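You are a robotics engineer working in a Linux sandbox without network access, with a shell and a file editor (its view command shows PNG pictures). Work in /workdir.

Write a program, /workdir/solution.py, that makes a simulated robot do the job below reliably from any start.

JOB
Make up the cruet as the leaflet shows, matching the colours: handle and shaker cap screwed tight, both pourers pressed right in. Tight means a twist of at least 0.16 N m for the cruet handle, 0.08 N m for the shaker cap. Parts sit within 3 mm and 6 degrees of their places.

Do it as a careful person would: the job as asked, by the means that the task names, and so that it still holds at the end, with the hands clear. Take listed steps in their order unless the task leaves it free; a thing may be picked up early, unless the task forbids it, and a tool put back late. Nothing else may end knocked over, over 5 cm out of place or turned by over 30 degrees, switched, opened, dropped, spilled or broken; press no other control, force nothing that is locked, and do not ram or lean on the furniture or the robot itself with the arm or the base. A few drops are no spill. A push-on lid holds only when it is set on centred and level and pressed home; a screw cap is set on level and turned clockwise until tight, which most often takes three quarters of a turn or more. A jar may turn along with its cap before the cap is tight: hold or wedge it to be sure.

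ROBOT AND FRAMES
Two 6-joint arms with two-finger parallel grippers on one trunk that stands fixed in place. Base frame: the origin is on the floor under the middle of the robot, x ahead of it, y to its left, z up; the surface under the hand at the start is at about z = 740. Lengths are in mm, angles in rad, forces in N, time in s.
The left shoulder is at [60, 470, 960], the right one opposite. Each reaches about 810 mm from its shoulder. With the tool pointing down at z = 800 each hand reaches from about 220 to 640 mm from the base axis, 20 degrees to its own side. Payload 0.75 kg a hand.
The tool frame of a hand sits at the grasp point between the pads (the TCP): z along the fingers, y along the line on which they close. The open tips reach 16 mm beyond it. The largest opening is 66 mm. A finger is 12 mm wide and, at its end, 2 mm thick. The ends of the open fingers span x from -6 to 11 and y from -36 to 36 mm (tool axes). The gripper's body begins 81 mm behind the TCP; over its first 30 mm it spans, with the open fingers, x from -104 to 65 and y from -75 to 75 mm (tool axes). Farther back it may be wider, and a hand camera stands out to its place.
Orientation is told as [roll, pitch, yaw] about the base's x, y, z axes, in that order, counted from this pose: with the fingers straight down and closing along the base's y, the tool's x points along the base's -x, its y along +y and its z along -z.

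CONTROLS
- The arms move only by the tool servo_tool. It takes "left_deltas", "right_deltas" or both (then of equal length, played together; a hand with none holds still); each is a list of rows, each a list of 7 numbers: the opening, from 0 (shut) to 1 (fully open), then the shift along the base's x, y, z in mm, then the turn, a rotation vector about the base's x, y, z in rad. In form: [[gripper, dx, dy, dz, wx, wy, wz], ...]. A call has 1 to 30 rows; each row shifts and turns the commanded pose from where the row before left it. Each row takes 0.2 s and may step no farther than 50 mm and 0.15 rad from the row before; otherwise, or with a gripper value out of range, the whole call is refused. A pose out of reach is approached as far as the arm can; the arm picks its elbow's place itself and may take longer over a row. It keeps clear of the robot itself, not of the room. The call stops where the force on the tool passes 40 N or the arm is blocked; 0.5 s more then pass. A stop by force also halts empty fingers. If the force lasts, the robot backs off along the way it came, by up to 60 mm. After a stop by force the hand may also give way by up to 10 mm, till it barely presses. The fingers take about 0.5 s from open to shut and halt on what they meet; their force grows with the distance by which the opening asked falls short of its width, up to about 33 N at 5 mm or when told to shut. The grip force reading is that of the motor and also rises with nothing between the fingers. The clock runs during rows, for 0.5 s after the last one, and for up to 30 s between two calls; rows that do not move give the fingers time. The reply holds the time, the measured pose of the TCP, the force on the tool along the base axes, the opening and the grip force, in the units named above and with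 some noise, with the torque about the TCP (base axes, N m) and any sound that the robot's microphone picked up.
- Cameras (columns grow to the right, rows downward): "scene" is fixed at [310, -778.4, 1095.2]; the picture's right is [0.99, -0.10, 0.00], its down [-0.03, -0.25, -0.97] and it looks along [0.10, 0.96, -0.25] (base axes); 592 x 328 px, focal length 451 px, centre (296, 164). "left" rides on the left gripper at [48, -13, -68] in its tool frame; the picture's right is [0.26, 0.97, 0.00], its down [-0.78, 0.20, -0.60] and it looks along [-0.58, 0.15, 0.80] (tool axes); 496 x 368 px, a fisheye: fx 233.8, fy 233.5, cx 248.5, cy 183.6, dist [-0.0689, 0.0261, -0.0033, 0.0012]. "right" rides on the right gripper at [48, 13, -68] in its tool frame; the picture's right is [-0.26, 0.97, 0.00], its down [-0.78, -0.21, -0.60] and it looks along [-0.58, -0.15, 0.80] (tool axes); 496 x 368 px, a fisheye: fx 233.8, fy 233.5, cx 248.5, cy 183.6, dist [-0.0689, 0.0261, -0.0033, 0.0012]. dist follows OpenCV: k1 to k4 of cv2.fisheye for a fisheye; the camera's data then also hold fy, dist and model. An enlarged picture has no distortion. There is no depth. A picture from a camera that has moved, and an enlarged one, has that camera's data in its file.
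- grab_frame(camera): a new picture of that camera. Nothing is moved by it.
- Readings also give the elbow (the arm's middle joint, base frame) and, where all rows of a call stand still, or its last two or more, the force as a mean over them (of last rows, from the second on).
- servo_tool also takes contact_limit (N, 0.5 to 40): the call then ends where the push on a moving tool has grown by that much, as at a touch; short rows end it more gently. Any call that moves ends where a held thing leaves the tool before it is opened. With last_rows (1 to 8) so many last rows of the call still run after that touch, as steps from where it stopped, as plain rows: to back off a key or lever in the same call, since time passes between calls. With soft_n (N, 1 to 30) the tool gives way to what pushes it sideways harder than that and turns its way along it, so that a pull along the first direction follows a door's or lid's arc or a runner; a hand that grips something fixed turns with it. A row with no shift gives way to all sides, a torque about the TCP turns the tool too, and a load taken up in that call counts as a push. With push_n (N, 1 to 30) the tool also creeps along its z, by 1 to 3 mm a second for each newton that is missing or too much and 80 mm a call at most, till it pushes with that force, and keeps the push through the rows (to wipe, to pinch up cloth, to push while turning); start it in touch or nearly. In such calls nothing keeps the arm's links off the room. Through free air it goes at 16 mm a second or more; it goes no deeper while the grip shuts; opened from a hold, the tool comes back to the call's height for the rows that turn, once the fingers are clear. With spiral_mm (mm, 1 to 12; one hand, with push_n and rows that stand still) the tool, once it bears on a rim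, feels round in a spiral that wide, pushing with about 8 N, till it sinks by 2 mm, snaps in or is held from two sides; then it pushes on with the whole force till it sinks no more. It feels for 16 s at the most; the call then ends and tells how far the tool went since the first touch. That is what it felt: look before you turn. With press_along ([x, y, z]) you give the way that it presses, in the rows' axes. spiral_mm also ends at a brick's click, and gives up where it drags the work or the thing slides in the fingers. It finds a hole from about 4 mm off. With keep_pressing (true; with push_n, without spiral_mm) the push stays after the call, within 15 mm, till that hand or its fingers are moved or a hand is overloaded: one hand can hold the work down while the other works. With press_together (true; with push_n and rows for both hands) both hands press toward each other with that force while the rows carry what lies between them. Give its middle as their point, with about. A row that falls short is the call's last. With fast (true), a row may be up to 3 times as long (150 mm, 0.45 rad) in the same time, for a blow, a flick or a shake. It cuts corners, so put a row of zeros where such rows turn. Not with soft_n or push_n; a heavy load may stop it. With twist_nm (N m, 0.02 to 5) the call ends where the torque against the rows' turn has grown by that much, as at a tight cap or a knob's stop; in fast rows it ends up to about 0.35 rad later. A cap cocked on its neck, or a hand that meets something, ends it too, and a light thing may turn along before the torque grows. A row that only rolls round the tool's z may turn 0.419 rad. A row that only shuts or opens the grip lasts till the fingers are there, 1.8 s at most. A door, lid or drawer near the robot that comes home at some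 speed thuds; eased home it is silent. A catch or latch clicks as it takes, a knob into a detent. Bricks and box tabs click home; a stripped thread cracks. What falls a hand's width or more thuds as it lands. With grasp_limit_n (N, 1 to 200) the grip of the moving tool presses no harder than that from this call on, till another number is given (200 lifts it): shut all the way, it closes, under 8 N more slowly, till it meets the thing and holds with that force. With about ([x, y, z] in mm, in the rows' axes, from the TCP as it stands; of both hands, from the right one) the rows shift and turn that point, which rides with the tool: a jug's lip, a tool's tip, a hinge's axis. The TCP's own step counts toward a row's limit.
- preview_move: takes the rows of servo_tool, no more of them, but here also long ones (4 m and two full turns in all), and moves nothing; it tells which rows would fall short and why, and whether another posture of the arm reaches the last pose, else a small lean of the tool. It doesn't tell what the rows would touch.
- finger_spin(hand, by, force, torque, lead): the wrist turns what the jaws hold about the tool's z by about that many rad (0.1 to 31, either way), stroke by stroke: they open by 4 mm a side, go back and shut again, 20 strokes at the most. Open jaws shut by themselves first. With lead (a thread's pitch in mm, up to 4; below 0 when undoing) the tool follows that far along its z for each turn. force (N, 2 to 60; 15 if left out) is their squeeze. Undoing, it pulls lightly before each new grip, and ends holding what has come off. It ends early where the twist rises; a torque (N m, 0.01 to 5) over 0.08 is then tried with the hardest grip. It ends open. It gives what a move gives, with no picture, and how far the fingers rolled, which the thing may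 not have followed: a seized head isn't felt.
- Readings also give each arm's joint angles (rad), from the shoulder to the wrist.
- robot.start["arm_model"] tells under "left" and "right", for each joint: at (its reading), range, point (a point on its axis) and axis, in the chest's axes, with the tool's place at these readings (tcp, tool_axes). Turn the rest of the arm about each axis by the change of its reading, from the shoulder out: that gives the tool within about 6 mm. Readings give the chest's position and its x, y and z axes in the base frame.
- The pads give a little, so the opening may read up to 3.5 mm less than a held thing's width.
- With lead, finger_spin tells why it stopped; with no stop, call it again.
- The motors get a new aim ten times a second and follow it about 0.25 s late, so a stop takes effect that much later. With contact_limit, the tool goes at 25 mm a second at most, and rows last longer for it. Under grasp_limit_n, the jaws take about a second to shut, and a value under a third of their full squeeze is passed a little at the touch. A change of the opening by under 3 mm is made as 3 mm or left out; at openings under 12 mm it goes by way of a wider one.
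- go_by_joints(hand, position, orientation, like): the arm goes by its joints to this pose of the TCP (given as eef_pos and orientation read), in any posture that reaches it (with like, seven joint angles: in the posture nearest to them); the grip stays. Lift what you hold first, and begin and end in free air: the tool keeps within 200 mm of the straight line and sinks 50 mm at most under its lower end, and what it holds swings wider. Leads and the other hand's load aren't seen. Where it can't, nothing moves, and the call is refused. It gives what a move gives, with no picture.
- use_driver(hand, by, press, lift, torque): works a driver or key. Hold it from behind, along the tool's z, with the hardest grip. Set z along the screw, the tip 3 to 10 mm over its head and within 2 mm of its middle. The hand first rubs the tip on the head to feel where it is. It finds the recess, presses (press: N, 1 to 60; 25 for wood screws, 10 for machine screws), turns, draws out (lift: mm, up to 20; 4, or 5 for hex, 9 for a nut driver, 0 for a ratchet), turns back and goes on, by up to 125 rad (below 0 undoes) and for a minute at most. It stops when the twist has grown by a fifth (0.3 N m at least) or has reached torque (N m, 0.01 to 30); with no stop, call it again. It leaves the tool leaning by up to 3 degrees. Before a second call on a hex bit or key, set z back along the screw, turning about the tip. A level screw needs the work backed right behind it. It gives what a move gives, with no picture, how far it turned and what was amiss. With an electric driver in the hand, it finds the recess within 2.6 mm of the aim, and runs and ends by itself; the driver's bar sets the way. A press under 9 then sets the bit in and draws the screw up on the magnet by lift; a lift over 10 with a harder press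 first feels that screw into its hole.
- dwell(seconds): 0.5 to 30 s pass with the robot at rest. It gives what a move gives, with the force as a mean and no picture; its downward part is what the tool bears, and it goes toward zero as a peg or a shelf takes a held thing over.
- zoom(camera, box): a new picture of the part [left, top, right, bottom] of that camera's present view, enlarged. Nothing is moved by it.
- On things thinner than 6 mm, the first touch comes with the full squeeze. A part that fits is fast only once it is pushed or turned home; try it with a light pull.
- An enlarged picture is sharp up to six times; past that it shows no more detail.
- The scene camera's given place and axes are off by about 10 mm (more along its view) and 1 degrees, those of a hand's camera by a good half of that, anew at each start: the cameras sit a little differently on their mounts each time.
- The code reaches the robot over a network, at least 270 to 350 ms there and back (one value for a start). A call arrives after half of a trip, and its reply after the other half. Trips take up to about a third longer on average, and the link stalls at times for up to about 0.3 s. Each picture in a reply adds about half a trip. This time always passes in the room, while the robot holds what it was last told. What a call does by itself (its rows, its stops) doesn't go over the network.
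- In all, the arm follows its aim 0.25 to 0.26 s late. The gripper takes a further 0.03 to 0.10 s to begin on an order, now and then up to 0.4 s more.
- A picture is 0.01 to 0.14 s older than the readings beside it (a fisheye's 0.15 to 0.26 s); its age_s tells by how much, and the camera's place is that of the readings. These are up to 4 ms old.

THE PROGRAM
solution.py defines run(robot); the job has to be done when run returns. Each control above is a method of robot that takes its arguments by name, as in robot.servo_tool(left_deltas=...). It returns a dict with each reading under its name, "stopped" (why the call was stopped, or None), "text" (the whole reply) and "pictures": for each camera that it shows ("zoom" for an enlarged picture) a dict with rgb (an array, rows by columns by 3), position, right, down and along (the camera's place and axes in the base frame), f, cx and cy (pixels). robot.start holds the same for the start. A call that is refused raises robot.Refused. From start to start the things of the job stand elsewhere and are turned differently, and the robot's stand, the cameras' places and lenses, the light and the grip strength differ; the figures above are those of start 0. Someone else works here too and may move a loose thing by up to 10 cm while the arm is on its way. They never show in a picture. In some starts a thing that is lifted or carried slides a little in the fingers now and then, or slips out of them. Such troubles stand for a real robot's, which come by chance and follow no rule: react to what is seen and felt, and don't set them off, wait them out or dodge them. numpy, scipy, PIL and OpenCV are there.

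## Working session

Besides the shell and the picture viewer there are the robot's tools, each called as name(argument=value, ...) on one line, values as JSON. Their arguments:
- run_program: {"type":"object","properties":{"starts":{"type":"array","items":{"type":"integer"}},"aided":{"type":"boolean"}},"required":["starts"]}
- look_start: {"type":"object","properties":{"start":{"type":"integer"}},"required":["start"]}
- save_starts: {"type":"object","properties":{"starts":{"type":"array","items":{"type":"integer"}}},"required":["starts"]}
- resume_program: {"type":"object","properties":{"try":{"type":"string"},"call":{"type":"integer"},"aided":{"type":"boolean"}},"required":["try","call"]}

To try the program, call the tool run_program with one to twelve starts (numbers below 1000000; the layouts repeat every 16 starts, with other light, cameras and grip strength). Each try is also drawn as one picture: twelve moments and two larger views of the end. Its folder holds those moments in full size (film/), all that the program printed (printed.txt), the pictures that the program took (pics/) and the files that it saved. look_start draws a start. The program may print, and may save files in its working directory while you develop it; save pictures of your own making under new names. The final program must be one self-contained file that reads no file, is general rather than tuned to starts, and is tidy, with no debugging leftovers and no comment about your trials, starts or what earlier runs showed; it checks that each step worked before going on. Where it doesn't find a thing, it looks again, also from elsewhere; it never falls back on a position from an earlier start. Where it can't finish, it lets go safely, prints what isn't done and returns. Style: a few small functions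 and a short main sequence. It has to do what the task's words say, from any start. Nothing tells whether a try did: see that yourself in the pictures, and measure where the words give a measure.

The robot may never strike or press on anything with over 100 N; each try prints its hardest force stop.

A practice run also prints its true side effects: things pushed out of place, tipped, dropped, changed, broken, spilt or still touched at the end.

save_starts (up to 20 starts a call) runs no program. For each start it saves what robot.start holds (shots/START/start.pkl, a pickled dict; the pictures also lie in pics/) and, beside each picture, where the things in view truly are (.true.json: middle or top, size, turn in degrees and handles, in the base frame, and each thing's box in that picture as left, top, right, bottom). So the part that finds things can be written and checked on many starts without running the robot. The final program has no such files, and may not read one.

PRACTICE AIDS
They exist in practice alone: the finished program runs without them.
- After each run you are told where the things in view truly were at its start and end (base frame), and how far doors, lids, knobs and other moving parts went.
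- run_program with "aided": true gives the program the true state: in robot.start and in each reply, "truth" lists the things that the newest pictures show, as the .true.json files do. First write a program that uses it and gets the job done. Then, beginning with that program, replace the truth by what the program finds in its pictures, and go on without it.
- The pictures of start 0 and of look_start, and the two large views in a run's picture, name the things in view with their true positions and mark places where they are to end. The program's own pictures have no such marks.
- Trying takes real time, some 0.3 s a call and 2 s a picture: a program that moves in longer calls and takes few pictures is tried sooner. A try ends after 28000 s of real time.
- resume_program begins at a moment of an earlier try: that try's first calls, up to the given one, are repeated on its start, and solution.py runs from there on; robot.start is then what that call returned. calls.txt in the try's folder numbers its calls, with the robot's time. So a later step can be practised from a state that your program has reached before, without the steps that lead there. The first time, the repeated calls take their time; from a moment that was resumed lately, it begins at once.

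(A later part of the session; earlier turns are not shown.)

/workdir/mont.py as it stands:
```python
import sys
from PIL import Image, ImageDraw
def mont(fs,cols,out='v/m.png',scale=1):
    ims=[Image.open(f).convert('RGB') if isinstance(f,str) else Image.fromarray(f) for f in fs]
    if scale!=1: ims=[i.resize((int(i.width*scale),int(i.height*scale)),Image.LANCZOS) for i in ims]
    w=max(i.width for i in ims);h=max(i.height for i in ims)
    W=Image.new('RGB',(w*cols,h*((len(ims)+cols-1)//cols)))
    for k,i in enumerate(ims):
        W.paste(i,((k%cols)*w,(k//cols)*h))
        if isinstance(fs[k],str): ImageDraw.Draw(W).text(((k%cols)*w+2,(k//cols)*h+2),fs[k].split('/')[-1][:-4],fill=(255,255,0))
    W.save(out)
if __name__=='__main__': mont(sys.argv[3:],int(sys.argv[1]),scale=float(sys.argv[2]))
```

run_program(starts=[16,17,18,19,20,21,22,23], aided=true)

```text
start 16: the program ran to its end; ended at 31 s after 26 calls; force stops 0; side effects: none; picture: runs/008_start16/film.png
truly, at the start (base frame, mm): cruet stand middle [460.0, 23.0, 756.0], turned -89.0 degrees; oil bottle middle [465.0, 197.0, 793.0], turned 21.0 degrees; vinegar bottle middle [369.0, -204.0, 793.0], turned -140.0 degrees; salt shaker middle [398.0, 200.0, 767.0], turned -84.0 degrees; pepper pot middle [473.0, -201.0, 769.0], turned -108.0 degrees; cruet handle middle [593.0, 25.0, 826.0], turned 90.0 degrees; green pourer middle [607.0, 204.0, 751.0], turned 176.0 degrees; red pourer middle [607.0, -108.0, 751.0], turned 88.0 degrees; shaker cap middle [340.0, 141.0, 747.0], turned 75.0 degrees; cruet parts block middle [593.0, 25.0, 751.0], turned -90.0 degrees; burner bar middle [583.0, -258.0, 775.0], turned -90.0 degrees; burner bar middle [583.0, -292.0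, 775.0], turned -90.0 degrees; burner bar middle [583.0, -326.0, 775.0], turned -90.0 degrees; slotted block middle [583.0, -292.0, 751.0], turned -90.0 degrees
truly, at the end (base frame, mm): cruet stand middle [460.0, 23.0, 756.0], turned -89.0 degrees; oil bottle middle [465.0, 197.0, 793.0], turned 21.0 degrees; vinegar bottle middle [369.0, -204.0, 793.0], turned -140.0 degrees; salt shaker middle [398.0, 200.0, 767.0], turned -84.0 degrees; pepper pot middle [473.0, -201.0, 769.0], turned -108.0 degrees; cruet handle middle [593.0, 25.0, 826.0], turned 90.0 degrees; green pourer middle [607.0, 204.0, 751.0], turned 176.0 degrees; red pourer middle [607.0, -108.0, 751.0], turned 88.0 degrees; shaker cap middle [340.0, 141.0, 747.0], turned 75.0 degrees; burner bar middle [583.0, -258.0, 775.0], turned -90.0 degrees; burner bar middle [583.0, -292.0, 775.0], turned -90.0 degrees; burner bar middle [583.0, -326.0, 775.0], turned -90.0 degrees; slotted block middle [583.0, -292.0, 751.0], turned -90.0 degrees

start 17: the program ran to its end; ended at 31 s after 26 calls; force stops 0; side effects: none; picture: runs/008_start17/film.png
truly, at the start (base frame, mm): cruet stand middle [351.0, 85.0, 756.0], turned -97.0 degrees; oil bottle middle [481.0, 235.0, 793.0], turned 90.0 degrees; vinegar bottle middle [412.0, -127.0, 793.0], turned -18.0 degrees; salt shaker middle [402.0, 271.0, 767.0], turned -80.0 degrees; pepper pot middle [539.0, -120.0, 769.0], turned 74.0 degrees; cruet handle middle [543.0, 75.0, 826.0], turned 90.0 degrees; green pourer middle [565.0, 216.0, 751.0], turned -118.0 degrees; red pourer middle [485.0, 77.0, 751.0], turned 164.0 degrees; shaker cap middle [276.0, 248.0, 747.0], turned 85.0 degrees; cruet parts block middle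 [543.0, 75.0, 751.0], turned -90.0 degrees; burner bar middle [533.0, -208.0, 775.0], turned -90.0 degrees; burner bar middle [533.0, -242.0, 775.0], turned -90.0 degrees; burner bar middle [533.0, -276.0, 775.0], turned -90.0 degrees; slotted block middle [533.0, -242.0, 751.0], turned -90.0 degrees
truly, at the end (base frame, mm): cruet stand middle [351.0, 85.0, 756.0], turned -97.0 degrees; oil bottle middle [481.0, 235.0, 793.0], turned 90.0 degrees; vinegar bottle middle [412.0, -127.0, 793.0], turned -18.0 degrees; salt shaker middle [402.0, 271.0, 767.0], turned -80.0 degrees; pepper pot middle [539.0, -120.0, 769.0], turned 74.0 degrees; cruet handle middle [543.0, 75.0, 826.0], turned 90.0 degrees; green pourer middle [565.0, 216.0, 751.0], turned -118.0 degrees; red pourer middle [485.0, 77.0, 751.0], turned 164.0 degrees; shaker cap middle [276.0, 248.0, 747.0], turned 85.0 degrees; burner bar middle [533.0, -208.0, 775.0], turned -90.0 degrees; burner bar middle [533.0, -242.0, 775.0], turned -90.0 degrees; burner bar middle [533.0, -276.0, 775.0], turned -90.0 degrees; slotted block middle [533.0, -242.0, 751.0], turned -90.0 degrees

start 18: the program ran to its end; ended at 30 s after 26 calls; force stops 0; side effects: none; picture: runs/008_start18/film.png
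truly, at the start (base frame, mm): cruet stand middle [373.0, 20.0, 756.0], turned -99.0 degrees; oil bottle middle [460.0, 195.0, 793.0], turned 83.0 degrees; vinegar bottle middle [307.0, -189.0, 793.0], turned 62.0 degrees; salt shaker middle [371.0, 241.0, 767.0], turned -154.0 degrees; pepper pot middle [382.0, -170.0, 769.0], turned 7.0 degrees; cruet handle middle [558.0, 65.0, 826.0], turned 74.0 degrees; green pourer middle [579.0, 179.0, 751.0], turned -9.0 degrees; red pourer middle [498.0, -165.0, 751.0], turned -101.0 degrees; shaker cap middle [250.0, 173.0, 747.0], turned 80.0 degrees; burner bar middle [533.0, -258.0, 775.0], turned -90.0 degrees; burner bar middle [533.0, -292.0, 775.0], turned -90.0 degrees; cruet parts block middle [558.0, 65.0, 751.0], turned -106.0 degrees; burner bar middle [533.0, -326.0, 775.0], turned -90.0 degrees; slotted block middle [533.0, -292.0, 751.0], turned -90.0 degrees; thumb nut middle [648.0, -275.0, 747.0], turned 90.0 degrees; cruet leaflet middle [732.0, -14.0, 873.0], turned -92.0 degrees
truly, at the end (base frame, mm): cruet stand middle [373.0, 20.0, 756.0], turned -99.0 degrees; oil bottle middle [460.0, 195.0, 793.0], turned 83.0 degrees; vinegar bottle middle [307.0, -189.0, 793.0], turned 62.0 degrees; salt shaker middle [371.0, 241.0, 767.0], turned -154.0 degrees; pepper pot middle [382.0, -170.0, 769.0], turned 7.0 degrees; cruet handle middle [558.0, 65.0, 826.0], turned 74.0 degrees; green pourer middle [579.0, 179.0, 751.0], turned -9.0 degrees; red pourer middle [498.0, -165.0, 751.0], turned -101.0 degrees; shaker cap middle [250.0, 173.0, 747.0], turned 80.0 degrees; burner bar middle [533.0, -258.0, 775.0], turned -90.0 degrees; burner bar middle [533.0, -292.0, 775.0], turned -90.0 degrees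; burner bar middle [533.0, -326.0, 775.0], turned -90.0 degrees; slotted block middle [533.0, -292.0, 751.0], turned -90.0 degrees

start 19: the program ran to its end; ended at 32 s after 26 calls; force stops 0; side effects: none; picture: runs/008_start19/film.png
truly, at the start (base frame, mm): cruet stand middle [353.0, 10.0, 756.0], turned -84.0 degrees; oil bottle middle [408.0, 199.0, 793.0], turned 103.0 degrees; vinegar bottle middle [501.0, -148.0, 793.0], turned 77.0 degrees; salt shaker middle [329.0, 230.0, 767.0], turned 165.0 degrees; pepper pot middle [482.0, -66.0, 769.0], turned 33.0 degrees; cruet handle middle [522.0, 74.0, 826.0], turned 103.0 degrees; green pourer middle [525.0, 176.0, 751.0], turned 95.0 degrees; red pourer middle [554.0, -79.0, 751.0], turned 84.0 degrees; shaker cap middle [261.0, 159.0, 747.0], turned -176.0 degrees; cruet parts block middle [522.0, 74.0, 751.0], turned -77.0 degrees; burner bar middle [533.0, -258.0, 775.0], turned -90.0 degrees; burner bar middle [533.0, -292.0, 775.0], turned -90.0 degrees; slotted block middle [533.0, -292.0, 751.0], turned -90.0 degrees; burner bar middle [533.0, -326.0, 775.0], turned -90.0 degrees; cruet leaflet middle [720.0, 18.0, 873.0], turned -85.0 degrees
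truly, at the end (base frame, mm): cruet stand middle [353.0, 10.0, 756.0], turned -84.0 degrees; oil bottle middle [408.0, 199.0, 793.0], turned 103.0 degrees; vinegar bottle middle [501.0, -148.0, 793.0], turned 77.0 degrees; salt shaker middle [329.0, 230.0, 767.0], turned 165.0 degrees; pepper pot middle [482.0, -66.0, 769.0], turned 33.0 degrees; cruet handle middle [522.0, 74.0, 826.0], turned 103.0 degrees; green pourer middle [525.0, 176.0, 751.0], turned 95.0 degrees; red pourer middle [554.0, -79.0, 751.0], turned 84.0 degrees; shaker cap middle [261.0, 159.0, 747.0], turned -176.0 degrees; burner bar middle [533.0, -258.0, 775.0], turned -90.0 degrees; burner bar middle [533.0, -292.0, 775.0], turned -90.0 degrees; burner bar middle [533.0, -326.0, 775.0], turned -90.0 degrees; slotted block middle [533.0, -292.0, 751.0], turned -90.0 degrees

start 20: the program ran to its end; ended at 30 s after 26 calls; force stops 0; side effects: none; picture: runs/008_start20/film.png
truly, at the start (base frame, mm): cruet stand middle [440.0, 23.0, 756.0], turned -87.0 degrees; oil bottle middle [488.0, 221.0, 793.0], turned -74.0 degrees; vinegar bottle middle [481.0, -196.0, 793.0], turned -173.0 degrees; salt shaker middle [314.0, 85.0, 767.0], turned -75.0 degrees; pepper pot middle [395.0, -189.0, 769.0], turned -67.0 degrees; cruet handle middle [542.0, 76.0, 753.0], turned -87.0 degrees; green pourer middle [613.0, 145.0, 751.0], turned -145.0 degrees; red pourer middle [622.0, -95.0, 751.0], turned -82.0 degrees; shaker cap middle [333.0, 186.0, 747.0], turned 107.0 degrees; burner bar middle [583.0, -258.0, 775.0], turned -90.0 degrees; cruet parts block middle [599.0, 1.0, 751.0], turned -91.0 degrees; burner bar middle [583.0, -292.0, 775.0], turned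 -90.0 degrees; burner bar middle [583.0, -326.0, 775.0], turned -90.0 degrees; slotted block middle [583.0, -292.0, 751.0], turned -90.0 degrees
truly, at the end (base frame, mm): cruet stand middle [440.0, 23.0, 756.0], turned -87.0 degrees; oil bottle middle [488.0, 221.0, 793.0], turned -74.0 degrees; vinegar bottle middle [481.0, -196.0, 793.0], turned -173.0 degrees; salt shaker middle [314.0, 85.0, 767.0], turned -75.0 degrees; pepper pot middle [395.0, -189.0, 769.0], turned -67.0 degrees; cruet handle middle [542.0, 76.0, 753.0], turned -87.0 degrees; green pourer middle [613.0, 145.0, 751.0], turned -145.0 degrees; red pourer middle [622.0, -95.0, 751.0], turned -82.0 degrees; shaker cap middle [333.0, 186.0, 747.0], turned 107.0 degrees; burner bar middle [583.0, -258.0, 775.0], turned -90.0 degrees; burner bar middle [583.0, -292.0, 775.0], turned -90.0 degrees; burner bar middle [583.0, -326.0, 775.0], turned -90.0 degrees; slotted block middle [583.0, -292.0, 751.0], turned -90.0 degrees

start 21: the program ran to its end; ended at 30 s after 26 calls; force stops 0; side effects: none; picture: runs/008_start21/film.png
truly, at the start (base frame, mm): cruet stand middle [398.0, 75.0, 756.0], turned -90.0 degrees; oil bottle middle [553.0, 236.0, 793.0], turned -75.0 degrees; vinegar bottle middle [259.0, -110.0, 793.0], turned 12.0 degrees; salt shaker middle [444.0, 262.0, 767.0], turned -128.0 degrees; pepper pot middle [398.0, -200.0, 769.0], turned -91.0 degrees; cruet handle middle [561.0, 85.0, 826.0], turned 87.0 degrees; green pourer middle [564.0, 144.0, 779.0], turned -93.0 degrees; red pourer middle [499.0, -102.0, 751.0], turned -110.0 degrees; shaker cap middle [339.0, 243.0, 747.0], turned 79.0 degrees; burner bar middle [533.0, -208.0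, 775.0], turned -90.0 degrees; burner bar middle [533.0, -242.0, 775.0], turned -90.0 degrees; cruet parts block middle [561.0, 85.0, 751.0], turned -93.0 degrees; slotted block middle [533.0, -242.0, 751.0], turned -90.0 degrees; burner bar middle [533.0, -276.0, 775.0], turned -90.0 degrees; cruet leaflet middle [729.0, 75.0, 873.0], turned -96.0 degrees; thumb nut middle [648.0, -225.0, 747.0], turned 90.0 degrees
truly, at the end (base frame, mm): cruet stand middle [398.0, 75.0, 756.0], turned -90.0 degrees; oil bottle middle [553.0, 236.0, 793.0], turned -75.0 degrees; vinegar bottle middle [259.0, -110.0, 793.0], turned 12.0 degrees; salt shaker middle [444.0, 262.0, 767.0], turned -128.0 degrees; pepper pot middle [398.0, -200.0, 769.0], turned -91.0 degrees; cruet handle middle [561.0, 85.0, 826.0], turned 87.0 degrees; green pourer middle [564.0, 144.0, 779.0], turned -93.0 degrees; red pourer middle [499.0, -102.0, 751.0], turned -110.0 degrees; shaker cap middle [339.0, 243.0, 747.0], turned 79.0 degrees; burner bar middle [533.0, -208.0, 775.0], turned -90.0 degrees; burner bar middle [533.0, -242.0, 775.0], turned -90.0 degrees; burner bar middle [533.0, -276.0, 775.0], turned -90.0 degrees; slotted block middle [533.0, -242.0, 751.0], turned -90.0 degrees

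start 22: the program ran to its end; ended at 32 s after 26 calls; force stops 0; side effects: none; picture: runs/008_start22/film.png
truly, at the start (base frame, mm): cruet stand middle [448.0, 75.0, 756.0], turned -90.0 degrees; oil bottle middle [490.0, 249.0, 793.0], turned -106.0 degrees; vinegar bottle middle [497.0, -157.0, 793.0], turned -104.0 degrees; salt shaker middle [396.0, 248.0, 767.0], turned 116.0 degrees; pepper pot middle [294.0, -75.0, 769.0], turned -142.0 degrees; cruet handle middle [593.0, 75.0, 826.0], turned 90.0 degrees; green pourer middle [615.0, 206.0, 751.0], turned -133.0 degrees; red pourer middle [559.0, 0.0, 751.0], turned 21.0 degrees; shaker cap middle [285.0, 97.0, 747.0], turned 95.0 degrees; burner bar middle [583.0, -208.0, 775.0], turned -90.0 degrees; burner bar middle [583.0, -242.0, 775.0], turned -90.0 degrees; burner bar middle [583.0, -276.0, 775.0], turned -90.0 degrees; slotted block middle [583.0, -242.0, 751.0], turned -90.0 degrees; cruet parts block middle [593.0, 75.0, 751.0], turned -90.0 degrees; thumb nut middle [698.0, -225.0, 747.0], turned 90.0 degrees; thumb nut middle [698.0, -285.0, 747.0], turned 90.0 degrees
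truly, at the end (base frame, mm): cruet stand middle [448.0, 75.0, 756.0], turned -90.0 degrees; oil bottle middle [490.0, 249.0, 793.0], turned -106.0 degrees; vinegar bottle middle [497.0, -157.0, 793.0], turned -104.0 degrees; salt shaker middle [396.0, 248.0, 767.0], turned 116.0 degrees; pepper pot middle [294.0, -75.0, 769.0], turned -142.0 degrees; cruet handle middle [593.0, 75.0, 826.0], turned 90.0 degrees; green pourer middle [615.0, 206.0, 751.0], turned -133.0 degrees; red pourer middle [559.0, 0.0, 751.0], turned 21.0 degrees; shaker cap middle [285.0, 97.0, 747.0], turned 95.0 degrees; burner bar middle [583.0, -208.0, 775.0], turned -90.0 degrees; burner bar middle [583.0, -242.0, 775.0], turned -90.0 degrees; burner bar middle [583.0, -276.0, 775.0], turned -90.0 degrees; slotted block middle [583.0, -242.0, 751.0], turned -90.0 degrees

start 23: the program ran to its end; ended at 31 s after 26 calls; force stops 0; side effects: none; picture: runs/008_start23/film.png
truly, at the start (base frame, mm): cruet stand middle [384.0, 32.0, 756.0], turned -89.0 degrees; oil bottle middle [411.0, 209.0, 793.0], turned 51.0 degrees; vinegar bottle middle [463.0, -123.0, 793.0], turned -129.0 degrees; salt shaker middle [334.0, 227.0, 767.0], turned 91.0 degrees; pepper pot middle [299.0, -170.0, 769.0], turned 139.0 degrees; cruet handle middle [544.0, 75.0, 826.0], turned 92.0 degrees; green pourer middle [502.0, 131.0, 751.0], turned 148.0 degrees; red pourer middle [560.0, -154.0, 751.0], turned 82.0 degrees; shaker cap middle [263.0, 190.0, 747.0], turned 91.0 degrees; cruet parts block middle [544.0, 75.0, 751.0], turned -88.0 degrees; burner bar middle [533.0, -258.0, 775.0], turned -90.0 degrees; burner bar middle [533.0, -292.0, 775.0], turned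 -90.0 degrees; burner bar middle [533.0, -326.0, 775.0], turned -90.0 degrees; slotted block middle [533.0, -292.0, 751.0], turned -90.0 degrees
truly, at the end (base frame, mm): cruet stand middle [384.0, 32.0, 756.0], turned -89.0 degrees; oil bottle middle [411.0, 209.0, 793.0], turned 51.0 degrees; vinegar bottle middle [463.0, -123.0, 793.0], turned -129.0 degrees; salt shaker middle [334.0, 227.0, 767.0], turned 91.0 degrees; pepper pot middle [299.0, -170.0, 769.0], turned 139.0 degrees; cruet handle middle [544.0, 75.0, 826.0], turned 92.0 degrees; green pourer middle [502.0, 131.0, 751.0], turned 148.0 degrees; red pourer middle [560.0, -154.0, 751.0], turned 82.0 degrees; shaker cap middle [263.0, 190.0, 747.0], turned 91.0 degrees; burner bar middle [533.0, -258.0, 775.0], turned -90.0 degrees; burner bar middle [533.0, -292.0, 775.0], turned -90.0 degrees; burner bar middle [533.0, -326.0, 775.0], turned -90.0 degrees; slotted block middle [533.0, -292.0, 751.0], turned -90.0 degrees
```

```bash
ls /workdir/runs
```

```text
002_start1
003_start11
004_start0
005_start0
006_start14
006_start4
007_start4
008_start16
008_start17
008_start18
008_start19
008_start20
008_start21
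008_start22
008_start23
```

```bash
cd /workdir; python3 - <<'E'
import pickle,numpy as np
from mont import mont
L=pickle.load(open('runs/008_start20/log.pkl','rb'))
t=0
for l in L:
    if l[0]=='go':
        sd=1 if l[1]=='left' else -1
        q=np.array(l[3][l[1]+'_joint angles'])[[0,1,3,4,5,6]]*[-sd,1,1,-sd,1,-sd];print(l[1],round(l[3]['t']-t,2),np.round(1000*(q-l[2])),l[3]['stopped'],l[3][l[1]+'_contact_force'],l[3][l[1]+'_ft_torque']);t=l[3]['t']
print(L[1][3]['text']);print(L[-1][2].keys(), L[-1][2]['truth'][:2])
mont([l[2]['pictures'][l[1]]['rgb'] for l in L if l[0]=='pic'],4,scale=.9)
E
```

```text
right 1.6 [ 5. 20. -3. -2.  5.  6.] None [3.4, 3.6, 2.2] [-0.06, 0.06, -0.11]
left 1.2 [ 4.  6. 19. -0. -0. -7.] None [-4.0, 7.2, -2.7] [-0.06, -0.05, 0.1]
left 2.1 [-2. 13. 13. -6.  6. -5.] None [-6.9, 8.9, -3.1] [-0.12, 0.04, 0.09]
left 1.8 [ 3. 35.  2. -5.  3.  6.] None [8.7, -6.9, 0.9] [-0.02, 0.06, -0.08]
left 2.7 [-6. 27.  0.  5.  5. -9.] None [6.1, -3.8, 0.9] [0.1, 0.09, 0.05]
left 2.4 [ 7. 16.  3. -2.  3.  6.] None [5.2, -2.5, 0.9] [0.07, 0.11, -0.04]
left 2.4 [ 9.  5. 18.  1. -5. 10.] None [-2.7, 4.6, -3.0] [-0.04, -0.1, -0.1]
left 2.2 [-9. 19. -1. -0.  3. -9.] None [4.3, -3.9, 3.4] [0.02, 0.1, 0.1]
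right 1.7 [-4.  2. 24.  3. -2. -7.] None [-4.1, -6.1, -2.2] [-0.1, -0.01, 0.06]
right 2.1 [ 2. 11. 15.  8.  7. -0.] None [-7.4, -9.1, -2.8] [-0.02, 0.08, -0.06]
right 1.8 [-2. 37. -2.  3.  7. -1.] None [8.4, 7.5, 1.1] [0.0, 0.11, 0.05]
right 2.7 [ 6. 27.  0. -6.  5.  7.] None [4.7, 3.1, 0.5] [-0.09, 0.07, -0.04]
right 2.4 [-7. 17.  1.  3. 11. -6.] None [4.2, 2.7, 1.2] [-0.06, 0.12, 0.01]
right 2.4 [-6.  5. 18. -4. -3. -3.] None [-2.5, -4.5, -2.8] [0.03, -0.08, 0.05]
t: 1.6
left_eef_pos: [325.2, 138.4, 1002.6]
left_orientation: [0.012, 0.014, -0.005]
left_contact_force: [2.0, -1.4, 0.7]
left_ft_torque: [0.08, 0.02, 0.0]
left_finger_gap: 65.9
left_grip_force: 0.0
left_joint angles: [0.894, 0.244, 0.0, 1.442, 0.003, 1.475, 0.887]
left_elbow: [142.2, 368.0, 1237.1]
right_eef_pos: [280.5, -328.0, 1045.3]
right_orientation: [-0.002, 0.023, 0.523]
right_contact_force: [3.4, 3.6, 2.2]
right_ft_torque: [-0.06, 0.06, -0.11]
right_finger_gap: 65.9
right_grip_force: 0.1
right_joint angles: [0.572, -0.304, 0.0, 1.937, -0.002, 1.531, 0.049]
right_elbow: [31.8, -488.1, 1264.0]
chest position: [-0.1, -0.0, 960.2]
chest axes: [[1.0, -0.0001, 0.0], [0.0001, 1.0, 0.0], [0.0, 0.0, 1.0]]
dict_keys(['stopped', 'text', 'taken', 'truth', 'pictures']) [{'name': 'cruet stand', 'centre': [440.0, 23.0, 756.0], 'size': [190.0, 160.0, 32.0], 'yaw': -87.0, 'tilt': 0, 'foot_top_z': [740.0, 772.0]}, {'name': 'oil bottle', 'centre': [488.0, 221.0, 793.0], 'size': [48.0, 48.0, 106.0], 'yaw': -74.0, 'tilt': 0, 'foot_top_z': [740.0, 846.0]}]
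```

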